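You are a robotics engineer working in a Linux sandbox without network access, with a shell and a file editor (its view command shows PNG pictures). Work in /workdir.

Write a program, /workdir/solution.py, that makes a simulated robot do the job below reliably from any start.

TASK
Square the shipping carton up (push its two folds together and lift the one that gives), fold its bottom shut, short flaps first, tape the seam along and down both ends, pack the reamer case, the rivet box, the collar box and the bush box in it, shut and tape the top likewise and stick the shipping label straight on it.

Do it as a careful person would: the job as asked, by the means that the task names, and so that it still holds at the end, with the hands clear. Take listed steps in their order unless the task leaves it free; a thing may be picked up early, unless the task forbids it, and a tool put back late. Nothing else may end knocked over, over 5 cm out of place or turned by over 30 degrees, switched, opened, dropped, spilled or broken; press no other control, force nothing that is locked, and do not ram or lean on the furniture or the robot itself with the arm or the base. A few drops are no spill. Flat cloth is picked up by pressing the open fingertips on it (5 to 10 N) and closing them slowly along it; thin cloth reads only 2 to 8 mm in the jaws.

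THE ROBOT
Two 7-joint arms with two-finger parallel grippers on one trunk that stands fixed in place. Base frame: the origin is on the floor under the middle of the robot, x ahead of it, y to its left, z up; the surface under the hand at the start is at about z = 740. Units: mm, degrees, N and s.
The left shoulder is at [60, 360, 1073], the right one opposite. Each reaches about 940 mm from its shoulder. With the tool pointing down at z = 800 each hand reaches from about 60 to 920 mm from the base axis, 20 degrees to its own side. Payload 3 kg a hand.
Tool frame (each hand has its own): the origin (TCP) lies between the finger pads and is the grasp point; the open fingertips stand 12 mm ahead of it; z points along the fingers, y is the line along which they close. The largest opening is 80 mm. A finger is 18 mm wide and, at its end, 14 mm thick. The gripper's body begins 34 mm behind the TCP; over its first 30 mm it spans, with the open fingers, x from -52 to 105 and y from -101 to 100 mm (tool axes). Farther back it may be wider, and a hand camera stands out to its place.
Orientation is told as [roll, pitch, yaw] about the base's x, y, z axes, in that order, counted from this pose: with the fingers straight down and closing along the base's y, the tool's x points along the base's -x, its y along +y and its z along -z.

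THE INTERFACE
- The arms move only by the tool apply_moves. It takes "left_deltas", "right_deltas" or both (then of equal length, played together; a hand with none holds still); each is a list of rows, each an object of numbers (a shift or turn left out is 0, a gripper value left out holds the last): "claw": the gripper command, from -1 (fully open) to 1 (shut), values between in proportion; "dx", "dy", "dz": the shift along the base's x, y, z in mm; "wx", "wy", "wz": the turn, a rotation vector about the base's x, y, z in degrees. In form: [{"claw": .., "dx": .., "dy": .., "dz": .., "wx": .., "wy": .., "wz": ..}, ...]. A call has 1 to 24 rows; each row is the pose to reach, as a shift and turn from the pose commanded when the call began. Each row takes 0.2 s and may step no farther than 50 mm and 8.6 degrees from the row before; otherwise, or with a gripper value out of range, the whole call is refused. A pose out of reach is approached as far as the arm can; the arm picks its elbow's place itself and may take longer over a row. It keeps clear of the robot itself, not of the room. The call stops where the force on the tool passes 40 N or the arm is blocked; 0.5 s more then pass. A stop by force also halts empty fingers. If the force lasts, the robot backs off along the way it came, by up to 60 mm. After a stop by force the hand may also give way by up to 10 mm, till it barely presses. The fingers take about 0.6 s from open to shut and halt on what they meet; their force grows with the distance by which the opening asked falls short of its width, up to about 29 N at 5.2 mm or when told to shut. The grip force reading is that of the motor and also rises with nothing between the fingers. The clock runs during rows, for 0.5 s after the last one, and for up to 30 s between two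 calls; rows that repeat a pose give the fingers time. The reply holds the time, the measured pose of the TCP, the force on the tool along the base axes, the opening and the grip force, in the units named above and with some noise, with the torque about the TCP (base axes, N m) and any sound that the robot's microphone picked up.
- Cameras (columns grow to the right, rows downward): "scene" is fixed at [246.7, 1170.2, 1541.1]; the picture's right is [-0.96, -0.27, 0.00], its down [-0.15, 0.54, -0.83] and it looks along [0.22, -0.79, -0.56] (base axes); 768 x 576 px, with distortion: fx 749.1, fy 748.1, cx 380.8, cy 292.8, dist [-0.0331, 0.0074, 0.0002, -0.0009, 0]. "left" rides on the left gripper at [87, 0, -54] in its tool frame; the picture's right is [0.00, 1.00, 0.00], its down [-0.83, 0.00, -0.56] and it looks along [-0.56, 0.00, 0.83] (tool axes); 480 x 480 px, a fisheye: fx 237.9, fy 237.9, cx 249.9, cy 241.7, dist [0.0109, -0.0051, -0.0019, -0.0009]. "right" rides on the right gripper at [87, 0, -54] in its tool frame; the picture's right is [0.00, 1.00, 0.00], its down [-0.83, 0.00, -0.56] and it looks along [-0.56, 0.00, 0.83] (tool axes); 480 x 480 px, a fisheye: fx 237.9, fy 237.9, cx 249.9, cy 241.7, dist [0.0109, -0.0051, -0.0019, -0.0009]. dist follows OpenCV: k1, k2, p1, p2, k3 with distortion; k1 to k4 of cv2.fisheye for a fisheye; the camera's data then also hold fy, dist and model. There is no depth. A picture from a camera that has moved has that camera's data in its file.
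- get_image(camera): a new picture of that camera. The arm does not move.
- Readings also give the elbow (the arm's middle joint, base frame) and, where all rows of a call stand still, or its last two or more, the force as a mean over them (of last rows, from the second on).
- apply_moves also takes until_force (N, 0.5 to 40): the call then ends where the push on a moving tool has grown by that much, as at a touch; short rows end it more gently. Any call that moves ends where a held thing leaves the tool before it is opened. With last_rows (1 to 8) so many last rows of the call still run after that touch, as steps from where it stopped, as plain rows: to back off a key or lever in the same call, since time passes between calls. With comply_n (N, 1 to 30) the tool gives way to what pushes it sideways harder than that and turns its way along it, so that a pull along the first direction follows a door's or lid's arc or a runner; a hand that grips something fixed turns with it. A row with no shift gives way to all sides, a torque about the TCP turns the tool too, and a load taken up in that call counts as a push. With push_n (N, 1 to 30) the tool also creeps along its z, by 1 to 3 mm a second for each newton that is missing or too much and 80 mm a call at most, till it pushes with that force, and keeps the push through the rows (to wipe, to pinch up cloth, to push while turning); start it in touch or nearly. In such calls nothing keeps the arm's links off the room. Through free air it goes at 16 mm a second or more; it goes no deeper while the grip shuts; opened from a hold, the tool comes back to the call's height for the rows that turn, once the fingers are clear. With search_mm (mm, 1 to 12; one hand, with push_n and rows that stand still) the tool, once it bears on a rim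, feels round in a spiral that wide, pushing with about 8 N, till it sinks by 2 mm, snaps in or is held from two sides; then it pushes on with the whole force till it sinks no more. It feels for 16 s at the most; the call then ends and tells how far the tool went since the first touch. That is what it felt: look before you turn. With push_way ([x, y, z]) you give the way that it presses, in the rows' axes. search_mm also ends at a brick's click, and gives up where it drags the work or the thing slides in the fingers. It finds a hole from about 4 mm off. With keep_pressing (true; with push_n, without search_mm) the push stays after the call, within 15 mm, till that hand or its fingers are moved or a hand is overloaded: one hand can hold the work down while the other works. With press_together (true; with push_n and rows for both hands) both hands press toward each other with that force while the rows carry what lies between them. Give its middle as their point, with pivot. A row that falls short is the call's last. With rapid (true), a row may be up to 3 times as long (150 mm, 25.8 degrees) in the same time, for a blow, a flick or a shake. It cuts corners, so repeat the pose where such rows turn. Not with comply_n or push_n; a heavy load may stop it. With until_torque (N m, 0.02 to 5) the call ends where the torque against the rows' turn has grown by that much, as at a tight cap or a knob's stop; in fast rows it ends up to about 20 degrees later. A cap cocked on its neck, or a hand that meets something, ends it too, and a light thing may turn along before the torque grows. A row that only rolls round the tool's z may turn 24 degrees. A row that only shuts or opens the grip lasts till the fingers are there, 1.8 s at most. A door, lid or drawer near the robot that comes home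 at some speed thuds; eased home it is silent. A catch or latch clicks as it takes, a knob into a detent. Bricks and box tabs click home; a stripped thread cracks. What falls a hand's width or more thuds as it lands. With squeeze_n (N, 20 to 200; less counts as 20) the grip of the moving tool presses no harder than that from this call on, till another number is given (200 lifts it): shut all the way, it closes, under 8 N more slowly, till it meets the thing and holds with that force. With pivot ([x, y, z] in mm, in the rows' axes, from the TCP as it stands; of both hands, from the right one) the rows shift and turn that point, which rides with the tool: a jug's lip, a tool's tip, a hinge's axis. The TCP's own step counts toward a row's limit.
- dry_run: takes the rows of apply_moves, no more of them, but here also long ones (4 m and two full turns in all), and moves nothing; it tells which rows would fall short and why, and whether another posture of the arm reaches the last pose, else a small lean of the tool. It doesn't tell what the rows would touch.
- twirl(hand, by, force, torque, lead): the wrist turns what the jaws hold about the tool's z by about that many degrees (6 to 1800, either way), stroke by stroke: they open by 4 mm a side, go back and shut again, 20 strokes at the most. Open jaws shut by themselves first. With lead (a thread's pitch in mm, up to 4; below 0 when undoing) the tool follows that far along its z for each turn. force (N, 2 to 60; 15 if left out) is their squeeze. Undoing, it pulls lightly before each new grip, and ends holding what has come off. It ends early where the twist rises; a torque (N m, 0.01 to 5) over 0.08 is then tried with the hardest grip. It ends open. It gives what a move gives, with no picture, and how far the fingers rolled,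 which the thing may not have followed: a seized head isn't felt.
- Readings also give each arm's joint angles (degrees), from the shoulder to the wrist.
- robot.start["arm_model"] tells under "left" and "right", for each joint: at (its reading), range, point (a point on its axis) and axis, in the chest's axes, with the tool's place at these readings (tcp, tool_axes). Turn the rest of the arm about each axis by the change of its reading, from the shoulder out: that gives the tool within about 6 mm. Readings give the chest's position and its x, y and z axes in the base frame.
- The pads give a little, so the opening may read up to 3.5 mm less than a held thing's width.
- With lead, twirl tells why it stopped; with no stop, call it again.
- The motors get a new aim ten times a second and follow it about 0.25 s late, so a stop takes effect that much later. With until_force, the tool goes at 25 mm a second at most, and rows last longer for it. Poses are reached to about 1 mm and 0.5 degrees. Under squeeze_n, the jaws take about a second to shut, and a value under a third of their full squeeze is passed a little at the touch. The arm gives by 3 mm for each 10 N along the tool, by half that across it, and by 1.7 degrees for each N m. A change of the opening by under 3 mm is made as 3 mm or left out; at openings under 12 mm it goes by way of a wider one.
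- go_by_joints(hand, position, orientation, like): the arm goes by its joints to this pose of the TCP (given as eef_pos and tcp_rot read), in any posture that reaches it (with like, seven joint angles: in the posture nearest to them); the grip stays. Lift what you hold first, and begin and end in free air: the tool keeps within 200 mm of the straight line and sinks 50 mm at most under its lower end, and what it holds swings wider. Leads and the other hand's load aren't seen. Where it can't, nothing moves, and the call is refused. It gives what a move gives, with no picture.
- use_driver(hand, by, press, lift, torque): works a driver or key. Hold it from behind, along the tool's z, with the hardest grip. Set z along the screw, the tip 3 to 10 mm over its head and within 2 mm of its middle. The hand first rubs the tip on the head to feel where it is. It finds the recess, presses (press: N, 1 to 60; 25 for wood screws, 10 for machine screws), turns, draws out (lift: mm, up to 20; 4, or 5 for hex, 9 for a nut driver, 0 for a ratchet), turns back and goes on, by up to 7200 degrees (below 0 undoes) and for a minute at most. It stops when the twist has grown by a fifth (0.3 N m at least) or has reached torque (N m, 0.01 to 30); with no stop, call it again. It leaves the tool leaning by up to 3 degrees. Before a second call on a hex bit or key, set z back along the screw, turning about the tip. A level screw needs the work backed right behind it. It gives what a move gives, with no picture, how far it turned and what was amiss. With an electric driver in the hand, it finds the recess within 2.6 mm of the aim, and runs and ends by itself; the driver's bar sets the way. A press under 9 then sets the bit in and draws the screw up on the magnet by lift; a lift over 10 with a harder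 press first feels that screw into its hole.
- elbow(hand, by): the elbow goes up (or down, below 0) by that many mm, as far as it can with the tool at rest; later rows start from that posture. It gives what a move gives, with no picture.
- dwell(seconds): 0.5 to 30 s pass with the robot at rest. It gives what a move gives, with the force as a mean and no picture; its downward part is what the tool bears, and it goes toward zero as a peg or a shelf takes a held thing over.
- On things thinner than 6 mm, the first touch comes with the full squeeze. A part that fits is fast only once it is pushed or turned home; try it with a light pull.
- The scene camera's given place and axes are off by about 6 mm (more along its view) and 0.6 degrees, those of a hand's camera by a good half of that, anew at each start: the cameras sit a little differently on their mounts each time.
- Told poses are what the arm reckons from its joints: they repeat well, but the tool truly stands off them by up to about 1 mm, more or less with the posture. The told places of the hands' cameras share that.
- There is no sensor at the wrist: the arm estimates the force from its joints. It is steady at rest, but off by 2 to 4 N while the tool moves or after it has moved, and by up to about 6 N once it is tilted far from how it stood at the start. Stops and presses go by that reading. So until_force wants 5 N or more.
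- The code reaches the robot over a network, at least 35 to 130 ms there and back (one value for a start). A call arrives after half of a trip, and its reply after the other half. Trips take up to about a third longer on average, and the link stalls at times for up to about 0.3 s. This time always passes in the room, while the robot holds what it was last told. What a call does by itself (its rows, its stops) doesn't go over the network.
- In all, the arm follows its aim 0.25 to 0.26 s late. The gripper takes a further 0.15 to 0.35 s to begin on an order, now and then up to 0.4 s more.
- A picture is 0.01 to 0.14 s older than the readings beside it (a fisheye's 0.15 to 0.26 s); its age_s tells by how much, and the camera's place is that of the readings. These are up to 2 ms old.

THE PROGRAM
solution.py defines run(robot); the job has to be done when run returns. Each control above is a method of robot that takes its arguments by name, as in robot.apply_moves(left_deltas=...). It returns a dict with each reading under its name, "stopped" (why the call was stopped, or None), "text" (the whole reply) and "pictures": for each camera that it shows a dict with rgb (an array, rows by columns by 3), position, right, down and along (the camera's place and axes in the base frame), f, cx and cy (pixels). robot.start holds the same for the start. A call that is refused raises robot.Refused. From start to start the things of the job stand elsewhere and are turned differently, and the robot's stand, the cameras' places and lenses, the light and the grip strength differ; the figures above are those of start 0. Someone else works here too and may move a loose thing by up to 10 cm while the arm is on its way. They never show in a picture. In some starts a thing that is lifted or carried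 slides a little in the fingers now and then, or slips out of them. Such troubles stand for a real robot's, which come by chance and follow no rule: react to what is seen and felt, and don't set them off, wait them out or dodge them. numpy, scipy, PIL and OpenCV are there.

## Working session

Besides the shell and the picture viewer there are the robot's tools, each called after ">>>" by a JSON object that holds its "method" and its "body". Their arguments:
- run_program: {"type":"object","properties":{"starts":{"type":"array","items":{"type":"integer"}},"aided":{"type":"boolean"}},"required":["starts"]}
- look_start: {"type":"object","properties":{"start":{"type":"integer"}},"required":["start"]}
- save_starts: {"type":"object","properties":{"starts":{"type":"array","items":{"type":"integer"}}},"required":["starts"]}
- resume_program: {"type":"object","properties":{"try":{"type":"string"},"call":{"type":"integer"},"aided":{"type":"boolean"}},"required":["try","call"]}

Start 0 reads:
time_s: 0.0
left_eef_pos: [412.8, 342.1, 1056.9]
left_tcp_rot: [0.0, -0.1, 0.0]
left_ft_force: [0.0, 0.0, 0.0]
left_torque: [0.0, 0.0, 0.0]
left_opening: 80.0
left_grip_force: 0.0
left_joint angles: [2.5, -34.4, 0.4, 153.8, 0.2, 60.5, 2.7]
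left_elbow: [-50.1, 364.1, 1380.0]
right_eef_pos: [587.9, 13.5, 1083.9]
right_tcp_rot: [0.0, -0.1, -0.1]
right_ft_force: [0.0, 0.0, 0.0]
right_torque: [0.0, 0.0, 0.0]
right_opening: 80.0
right_grip_force: 0.0
right_joint angles: [31.5, 16.9, 4.3, 94.2, -1.4, 68.9, 36.2]
right_elbow: [201.9, -265.9, 1352.0]
chest position: [0.1, 0.0, 1073.1]
chest axes: [[1.0, 0.0, 0.0], [0.0, 1.0, 0.0], [0.0, 0.0, 1.0]]
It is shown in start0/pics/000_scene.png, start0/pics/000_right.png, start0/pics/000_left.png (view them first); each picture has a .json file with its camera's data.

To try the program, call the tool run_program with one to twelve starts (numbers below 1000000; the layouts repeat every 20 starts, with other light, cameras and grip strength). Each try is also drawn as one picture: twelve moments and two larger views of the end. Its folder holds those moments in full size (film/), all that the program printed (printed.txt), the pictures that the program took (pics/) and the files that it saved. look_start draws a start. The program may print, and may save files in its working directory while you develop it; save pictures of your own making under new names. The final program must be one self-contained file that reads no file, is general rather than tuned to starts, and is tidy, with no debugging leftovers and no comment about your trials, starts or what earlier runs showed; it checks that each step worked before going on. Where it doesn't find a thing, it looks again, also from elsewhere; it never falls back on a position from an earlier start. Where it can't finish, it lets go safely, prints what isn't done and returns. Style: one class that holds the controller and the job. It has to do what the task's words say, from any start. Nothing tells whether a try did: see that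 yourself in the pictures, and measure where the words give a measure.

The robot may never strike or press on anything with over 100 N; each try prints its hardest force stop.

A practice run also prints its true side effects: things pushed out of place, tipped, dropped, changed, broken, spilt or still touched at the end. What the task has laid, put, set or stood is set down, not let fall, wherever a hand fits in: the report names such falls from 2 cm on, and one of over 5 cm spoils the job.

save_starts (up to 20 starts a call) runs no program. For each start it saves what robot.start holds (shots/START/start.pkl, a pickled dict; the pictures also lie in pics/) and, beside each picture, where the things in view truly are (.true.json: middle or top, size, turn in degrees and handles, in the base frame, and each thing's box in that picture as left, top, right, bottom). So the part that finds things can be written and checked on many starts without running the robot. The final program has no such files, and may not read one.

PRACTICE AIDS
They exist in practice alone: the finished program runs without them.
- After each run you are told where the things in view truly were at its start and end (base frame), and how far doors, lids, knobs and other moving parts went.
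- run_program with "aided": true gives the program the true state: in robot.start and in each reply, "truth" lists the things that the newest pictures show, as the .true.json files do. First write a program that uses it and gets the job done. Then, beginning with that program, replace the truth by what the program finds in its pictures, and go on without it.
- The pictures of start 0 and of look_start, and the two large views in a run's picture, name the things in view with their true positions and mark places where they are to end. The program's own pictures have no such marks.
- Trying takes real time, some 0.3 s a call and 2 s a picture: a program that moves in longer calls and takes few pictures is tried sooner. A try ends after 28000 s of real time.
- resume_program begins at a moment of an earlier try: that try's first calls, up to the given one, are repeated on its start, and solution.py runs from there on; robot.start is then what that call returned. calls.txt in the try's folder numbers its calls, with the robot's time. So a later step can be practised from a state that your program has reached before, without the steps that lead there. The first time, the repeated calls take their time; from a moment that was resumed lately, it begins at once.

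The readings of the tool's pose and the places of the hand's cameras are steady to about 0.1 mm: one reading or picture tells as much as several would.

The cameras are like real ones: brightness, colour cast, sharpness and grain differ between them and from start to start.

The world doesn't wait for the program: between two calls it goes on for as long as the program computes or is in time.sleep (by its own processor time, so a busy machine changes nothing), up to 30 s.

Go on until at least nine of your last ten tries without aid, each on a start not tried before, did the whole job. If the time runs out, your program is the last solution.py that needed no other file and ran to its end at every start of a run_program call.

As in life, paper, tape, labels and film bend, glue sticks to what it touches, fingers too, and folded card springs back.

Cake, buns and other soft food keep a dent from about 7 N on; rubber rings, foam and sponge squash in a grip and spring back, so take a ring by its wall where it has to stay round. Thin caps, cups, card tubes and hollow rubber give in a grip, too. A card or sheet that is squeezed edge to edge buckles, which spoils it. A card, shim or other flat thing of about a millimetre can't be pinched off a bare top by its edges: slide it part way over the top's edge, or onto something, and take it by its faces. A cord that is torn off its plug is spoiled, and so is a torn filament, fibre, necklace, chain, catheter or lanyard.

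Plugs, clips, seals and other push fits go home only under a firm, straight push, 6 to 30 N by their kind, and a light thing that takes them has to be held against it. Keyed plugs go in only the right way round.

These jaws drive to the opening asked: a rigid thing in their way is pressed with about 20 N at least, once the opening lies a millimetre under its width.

```bash
cd /workdir; ls -laR . | head -50; cat start0/pics/*.json; nproc; free -g; python3 -V
```

```text
.:
total 16
drwxr-xr-x  4 agent agent 4096 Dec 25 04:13 .
drwxr-xr-x 22 root  root  4096 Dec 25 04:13 ..
drwxr-xr-x  2 agent agent 4096 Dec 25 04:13 pics
drwxr-xr-x  3 agent agent 4096 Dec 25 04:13 start0

./pics:
total 8
drwxr-xr-x 2 agent agent 4096 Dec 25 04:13 .
drwxr-xr-x 4 agent agent 4096 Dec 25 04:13 ..

./start0:
total 12
drwxr-xr-x 3 agent agent 4096 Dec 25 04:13 .
drwxr-xr-x 4 agent agent 4096 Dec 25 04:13 ..
drwxr-xr-x 2 agent agent 4096 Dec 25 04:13 pics

./start0/pics:
total 1372
drwxr-xr-x 2 agent agent   4096 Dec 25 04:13 .
drwxr-xr-x 3 agent agent   4096 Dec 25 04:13 ..
-rw-r--r-- 1 agent agent    271 Jan  1  1970 000_left.json
-rw-r--r-- 1 agent agent 359477 Jan  1  1970 000_left.png
-rw-r--r-- 1 agent agent    271 Jan  1  1970 000_right.json
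-rw-r--r-- 1 agent agent 293665 Jan  1  1970 000_right.png
-rw-r--r-- 1 agent agent    272 Jan  1  1970 000_scene.json
-rw-r--r-- 1 agent agent 725420 Jan  1  1970 000_scene.png
{"position": [327.0, 341.6, 1110.1], "right": [0.002, 1.0, 0.0012], "down": [0.8256, -0.0023, 0.5642], "along": [0.5642, -0.0001, -0.8256], "f": 237.9, "cx": 249.9, "cy": 241.7, "fy": 237.9, "dist": [0.0109, -0.0051, -0.0019, -0.0009], "model": "fisheye", "age_s": 0.238}{"position": [502.9, 13.1, 1137.0], "right": [0.0023, 1.0, 0.0008], "down": [0.8259, -0.0023, 0.5638], "along": [0.5638, -0.0007, -0.8259], "f": 237.9, "cx": 249.9, "cy": 241.7, "fy": 237.9, "dist": [0.0109, -0.0051, -0.0019, -0.0009], "model": "fisheye", "age_s": 0.224}{"position": [246.7, 1170.2, 1541.1], "right": [-0.9623, -0.272, 0.0], "down": [-0.1537, 0.5437, -0.8251], "along": [0.2244, -0.794, -0.565], "f": 749.1, "cx": 380.8, "cy": 292.8, "fy": 748.1, "dist": [-0.0331, 0.0074, 0.0002, -0.0009, 0], "model": "radial", "age_s": 0.1}2
               total        used        free      shared  buff/cache   available
Mem:               3           0           3           0           0           3
Swap:              0           0           0
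Python 3.13.15
```

View /workdir/start0/pics/000_scene.png

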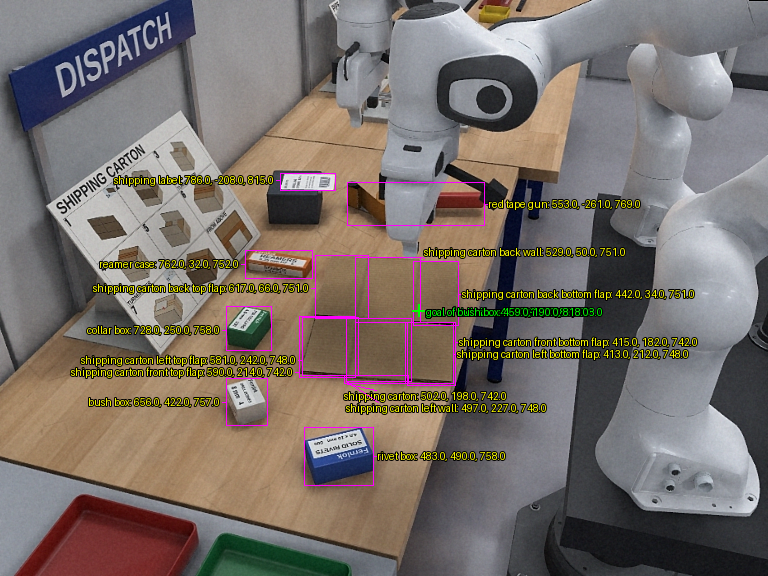

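View /workdir/start0/pics/000_right.png

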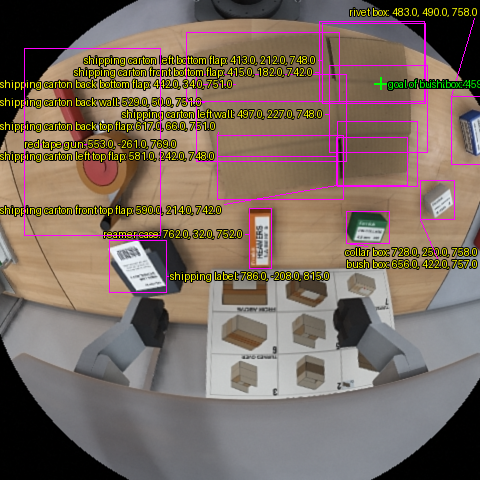

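View /workdir/start0/pics/000_left.png

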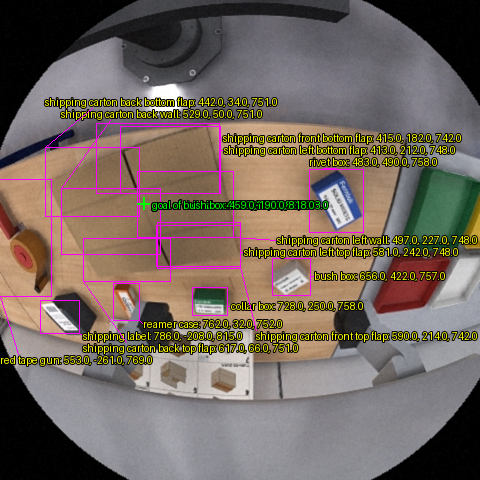

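>>> {"method": "save_starts", "body": {"starts": [0,1,2,3,4,5,6,7,8,9,10,11,12,13,14,15,16,17,18,19]}}

```text
shots/0: start.pkl, pics/000_scene.true.json, pics/000_right.true.json, pics/000_left.true.json
shots/1: start.pkl, pics/000_scene.true.json, pics/000_right.true.json, pics/000_left.true.json
shots/2: start.pkl, pics/000_scene.true.json, pics/000_right.true.json, pics/000_left.true.json
shots/3: start.pkl, pics/000_scene.true.json, pics/000_right.true.json, pics/000_left.true.json
shots/4: start.pkl, pics/000_scene.true.json, pics/000_right.true.json, pics/000_left.true.json
shots/5: start.pkl, pics/000_scene.true.json, pics/000_right.true.json, pics/000_left.true.json
shots/6: start.pkl, pics/000_scene.true.json, pics/000_right.true.json, pics/000_left.true.json
shots/7: start.pkl, pics/000_scene.true.json, pics/000_right.true.json, pics/000_left.true.json
shots/8: start.pkl, pics/000_scene.true.json, pics/000_right.true.json, pics/000_left.true.json
shots/9: start.pkl, pics/000_scene.true.json, pics/000_right.true.json, pics/000_left.true.json
shots/10: start.pkl, pics/000_scene.true.json, pics/000_right.true.json, pics/000_left.true.json
shots/11: start.pkl, pics/000_scene.true.json, pics/000_right.true.json, pics/000_left.true.json
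shots/12: start.pkl, pics/000_scene.true.json, pics/000_right.true.json, pics/000_left.true.json
shots/13: start.pkl, pics/000_scene.true.json, pics/000_right.true.json, pics/000_left.true.json
shots/14: start.pkl, pics/000_scene.true.json, pics/000_right.true.json, pics/000_left.true.json
shots/15: start.pkl, pics/000_scene.true.json, pics/000_right.true.json, pics/000_left.true.json
shots/16: start.pkl, pics/000_scene.true.json, pics/000_right.true.json, pics/000_left.true.json
shots/17: start.pkl, pics/000_scene.true.json, pics/000_right.true.json, pics/000_left.true.json
shots/18: start.pkl, pics/000_scene.true.json, pics/000_right.true.json, pics/000_left.true.json
shots/19: start.pkl, pics/000_scene.true.json, pics/000_right.true.json, pics/000_left.true.json
```

```bash
cd /workdir; ls -la shots/0 shots/0/pics; cat shots/0/pics/000_scene.true.json; python3 -c "
import pickle
d=pickle.load(open('shots/0/start.pkl','rb'))
for k,v in d.items():
    if k=='pictures':
        for c,p in v.items(): print(c,{a:(b if a!='rgb' else b.shape) for a,b in p.items()})
    else: print(k,':',v)
"
```

```text
shots/0:
total 2664
drwxr-xr-x  3 agent agent    4096 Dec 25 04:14 .
drwxr-xr-x 22 agent agent    4096 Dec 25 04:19 ..
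drwxr-xr-x  2 agent agent    4096 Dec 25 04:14 pics
-rw-r--r--  1 agent agent 2714391 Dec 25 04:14 start.pkl

shots/0/pics:
total 1368
drwxr-xr-x 2 agent agent   4096 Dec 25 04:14 .
drwxr-xr-x 3 agent agent   4096 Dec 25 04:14 ..
-rw-r--r-- 1 agent agent    271 Jan  1  1970 000_left.json
-rw-r--r-- 1 agent agent 351162 Jan  1  1970 000_left.png
-rw-r--r-- 1 agent agent   3314 Jan  1  1970 000_left.true.json
-rw-r--r-- 1 agent agent    271 Jan  1  1970 000_right.json
-rw-r--r-- 1 agent agent 276694 Jan  1  1970 000_right.png
-rw-r--r-- 1 agent agent   3313 Jan  1  1970 000_right.true.json
-rw-r--r-- 1 agent agent    272 Jan  1  1970 000_scene.json
-rw-r--r-- 1 agent agent 734999 Jan  1  1970 000_scene.png
-rw-r--r-- 1 agent agent   3350 Jan  1  1970 000_scene.true.json
{"time_s": 0.0, "things": [{"name": "shipping carton", "centre": [502.0, 198.0, 742.0], "size": [210.0, 101.0, 4.0], "yaw": -80.0, "tilt": 0, "foot_top_z": [740.0, 743.0], "box": [344, 375, 408, 383]}, {"name": "reamer case", "centre": [762.0, 32.0, 752.0], "size": [125.0, 40.0, 24.0], "yaw": -178.0, "tilt": 0, "foot_top_z": [740.0, 764.0], "box": [245, 250, 312, 278]}, {"name": "shipping carton inside", "top": [459.0, 190.0, 818.0], "size": [198.0, 138.0], "yaw": -80.0}, {"name": "rivet box", "centre": [483.0, 490.0, 758.0], "size": [85.0, 55.0, 36.0], "yaw": 35.0, "tilt": 0, "foot_top_z": [740.0, 776.0], "box": [304, 427, 373, 485]}, {"name": "collar box", "centre": [728.0, 250.0, 758.0], "size": [70.0, 50.0, 36.0], "yaw": 88.0, "tilt": 0, "foot_top_z": [740.0, 776.0], "box": [226, 306, 271, 350]}, {"name": "bush box", "centre": [656.0, 422.0, 757.0], "size": [60.0, 45.0, 34.0], "yaw": 131.0, "tilt": 0, "foot_top_z": [740.0, 774.0], "box": [226, 378, 267, 425]}, {"name": "shipping label", "centre": [786.0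, -208.0, 815.0], "size": [76.0, 114.0, 0.0], "yaw": -75.0, "tilt": 0, "foot_top_z": [814.0, 816.0], "box": [280, 173, 335, 190]}, {"name": "shipping carton left bottom flap", "centre": [413.0, 212.0, 748.0], "handles": [[388.0, 183.0, 749.0]], "moves": "turns", "axis": [0.18, -0.98, 0.03], "pivot": [451.0, 219.0, 748.0], "now": 0.0, "shut_open": [90.0, 0.0], "box": [405, 322, 453, 383]}, {"name": "shipping carton back top flap", "centre": [617.0, 66.0, 751.0], "handles": [[646.0, 71.0, 751.0]], "moves": "turns", "axis": [-0.18, 0.98, 0.0], "pivot": [579.0, 59.0, 751.0], "now": 0.0, "shut_open": [90.0, 0.0], "box": [315, 255, 368, 318]}, {"name": "shipping carton left wall", "centre": [497.0, 227.0, 748.0], "moves": "turns", "axis": [-0.98, -0.18, 0.0], "pivot": [510.0, 153.0, 749.0], "now": 2.0, "shut_open": [90.0, 0.0], "box": [346, 318, 411, 381]}, {"name": "shipping carton back wall", "centre": [529.0, 50.0, 751.0], "moves": "turns", "axis": [-0.98, -0.18, 0.0], "pivot": [548.0, -53.0, 749.0], "now": 178.0, "shut_open": [90.0, 0.0], "box": [355, 257, 420, 322]}, {"name": "shipping carton front bottom flap", "centre": [415.0, 182.0, 742.0], "handles": [[380.0, 210.0, 742.0]], "moves": "turns", "axis": [-0.18, 0.98, 0.0], "pivot": [453.0, 189.0, 742.0], "now": 0.0, "shut_open": [90.0, 0.0], "box": [407, 322, 455, 385]}, {"name": "shipping carton back bottom flap", "centre": [442.0, 34.0, 751.0], "handles": [[419.0, -5.0, 751.0]], "moves": "turns", "axis": [0.18, -0.98, 0.0], "pivot": [479.0, 41.0, 751.0], "now": 0.0, "shut_open": [90.0, 0.0], "box": [413, 261, 458, 325]}, {"name": "shipping carton left top flap", "centre": [581.0, 242.0, 748.0], "handles": [[610.0, 248.0, 748.0]], "moves": "turns", "axis": [-0.18, 0.98, -0.03], "pivot": [543.0, 236.0, 748.0], "now": 0.0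, "shut_open": [90.0, 0.0], "box": [302, 317, 358, 375]}, {"name": "shipping carton front top flap", "centre": [590.0, 214.0, 742.0], "handles": [[619.0, 219.0, 742.0]], "moves": "turns", "axis": [0.18, -0.98, 0.0], "pivot": [552.0, 207.0, 742.0], "now": 0.0, "shut_open": [90.0, 0.0], "box": [299, 316, 355, 377]}, {"name": "red tape gun", "centre": [553.0, -261.0, 769.0], "size": [307.0, 125.0, 58.0], "yaw": 18.0, "tilt": 0, "foot_top_z": [740.0, 798.0], "handles": [[470.0, -306.0, 769.0]], "box": [347, 182, 484, 225]}]}stopped : None
text : time_s: 0.0
left_eef_pos: [412.8, 342.1, 1056.9]
left_tcp_rot: [0.0, -0.1, 0.0]
left_ft_force: [0.0, 0.0, 0.0]
left_torque: [0.0, 0.0, 0.0]
left_opening: 80.0
left_grip_force: 0.0
left_joint angles: [2.5, -34.4, 0.4, 153.8, 0.2, 60.5, 2.7]
left_elbow: [-50.1, 364.1, 1380.0]
right_eef_pos: [587.9, 13.5, 1083.9]
right_tcp_rot: [0.0, -0.1, -0.1]
right_ft_force: [0.0, 0.0, 0.0]
right_torque: [0.0, 0.0, 0.0]
right_opening: 80.0
right_grip_force: 0.0
right_joint angles: [31.5, 16.9, 4.3, 94.2, -1.4, 68.9, 36.2]
right_elbow: [201.9, -265.9, 1352.0]
chest position: [0.1, 0.0, 1073.1]
chest axes: [[1.0, 0.0, 0.0], [0.0, 1.0, 0.0], [0.0, 0.0, 1.0]]
time_s : 0.0
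left_eef_pos : [412.8, 342.1, 1056.9]
left_tcp_rot : [0.0, -0.1, 0.0]
left_ft_force : [0.0, 0.0, 0.0]
left_torque : [0.0, 0.0, 0.0]
left_opening : 80.0
left_grip_force : 0.0
left_joint angles : [2.5, -34.4, 0.4, 153.8, 0.2, 60.5, 2.7]
left_elbow : [-50.1, 364.1, 1380.0]
right_eef_pos : [587.9, 13.5, 1083.9]
right_tcp_rot : [0.0, -0.1, -0.1]
right_ft_force : [0.0, 0.0, 0.0]
right_torque : [0.0, 0.0, 0.0]
right_opening : 80.0
right_grip_force : 0.0
right_joint angles : [31.5, 16.9, 4.3, 94.2, -1.4, 68.9, 36.2]
right_elbow : [201.9, -265.9, 1352.0]
chest position : [0.1, 0.0, 1073.1]
chest axes : [[1.0, 0.0, 0.0], [0.0, 1.0, 0.0], [0.0, 0.0, 1.0]]
scene {'position': array([ 246.7, 1170.2, 1541.1]), 'right': array([-0.9623, -0.272 ,  0.    ]), 'down': array([-0.1537,  0.5437, -0.8251]), 'along': array([ 0.2244, -0.794 , -0.565 ]), 'f': 749.1, 'cx': 380.8, 'cy': 292.8, 'fy': 748.1, 'dist': array([-0.0331,  0.0074,  0.0002, -0.0009,  0.    ]), 'model': 'radial', 'age_s': 0.1, 'rgb': (576, 768, 3)}
right {'position': array([ 502.9,   13.1, 1137. ]), 'right': array([2.3e-03, 1.0e+00, 8.0e-04]), 'down': array([ 0.8259, -0.0023,  0.5638]), 'along': array([ 5.638e-01, -7.000e-04, -8.259e-01]), 'f': 237.9, 'cx': 249.9, 'cy': 241.7, 'fy': 237.9, 'dist': array([ 0.0109, -0.0051, -0.0019, -0.0009]), 'model': 'fisheye', 'age_s': 0.224, 'rgb': (480, 480, 3)}
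left {'position': array([ 327. ,  341.6, 1110.1]), 'right': array([0.002 , 1.    , 0.0012]), 'down': array([ 0.8256, -0.0023,  0.5642]), 'along': array([ 5.642e-01, -1.000e-04, -8.256e-01]), 'f': 237.9, 'cx': 249.9, 'cy': 241.7, 'fy': 237.9, 'dist': array([ 0.0109, -0.0051, -0.0019, -0.0009]), 'model': 'fisheye', 'age_s': 0.238, 'rgb': (480, 480, 3)}
arm_model : {'left': {'at': [2.49, -34.36, 0.41, 153.77, 0.23, 60.51, 2.67], 'range': [[-164.0, 164.0], [-99.0, 99.0], [-164.0, 164.0], [6.0, 174.0], [-164.0, 164.0], [-33.0, 179.0], [-209.0, 119.0]], 'point': [[60.0, 360.0, 0.0], [60.0, 360.0, 0.0], [-118.2, 367.7, 260.9], [-50.2, 364.2, 307.4], [324.4, 346.2, 190.7], [324.4, 346.2, 190.7], [412.5, 342.1, 83.8]], 'axis': [[0.0, 0.0, -1.0], [0.0434, 0.9991, 0.0], [0.5638, -0.0245, -0.8255], [0.0493, 0.9988, 0.004], [-0.8702, 0.041, 0.4911], [0.0473, 0.9989, 0.0005], [-0.0014, -0.0005, 1.0]], 'slides': [False, False, False, False, False, False, False], 'tcp': [412.6, 342.1, -16.2], 'tool_axes': [[-1.0, 0.0007, -0.0014], [0.0007, 1.0, 0.0005], [0.0014, 0.0005, -1.0]]}, 'right': {'at': [31.53, 16.87, 4.27, 94.18, -1.35, 68.95, 36.16], 'range': [[-164.0, 164.0], [-99.0, 99.0], [-164.0, 164.0], [6.0, 174.0], [-164.0, 164.0], [-33.0, 179.0], [-209.0, 119.0]], 'point': [[60.0, -360.0, 0.0], [60.0, -360.0, 0.0], [138.2, -312.0, 302.4], [202.1, -265.6, 278.5], [516.7, -38.5, 217.9], [516.7, -38.5, 217.9], [588.0, 13.3, 111.0]], 'axis': [[0.0, 0.0, 1.0], [-0.523, 0.8523, 0.0], [0.2474, 0.1518, 0.9569], [-0.5823, 0.8127, 0.0216], [0.7543, 0.55, -0.3584], [-0.5893, 0.8079, -0.0004], [0.001, 0.0002, -1.0]], 'slides': [False, False, False, False, False, False, False], 'tcp': [588.0, 13.4, 11.0], 'tool_axes': [[-1.0, 0.001, -0.001], [0.001, 1.0, 0.0002], [0.001, 0.0002, -1.0]]}}
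```

```bash
cd /workdir; python3 -c "
from PIL import Image
im=Image.open('shots/0/pics/000_scene.png')
im.crop((30,90,280,370)).resize((1250,1400),Image.LANCZOS).save('/tmp/a.png')
im.crop((230,140,520,400)).resize((1450,1300),Image.LANCZOS).save('/tmp/b.png')
im=Image.open('shots/0/pics/000_right.png')
im.resize((1440,1440),Image.LANCZOS).save('/tmp/c.png')
"
```

```text
(no output)
```

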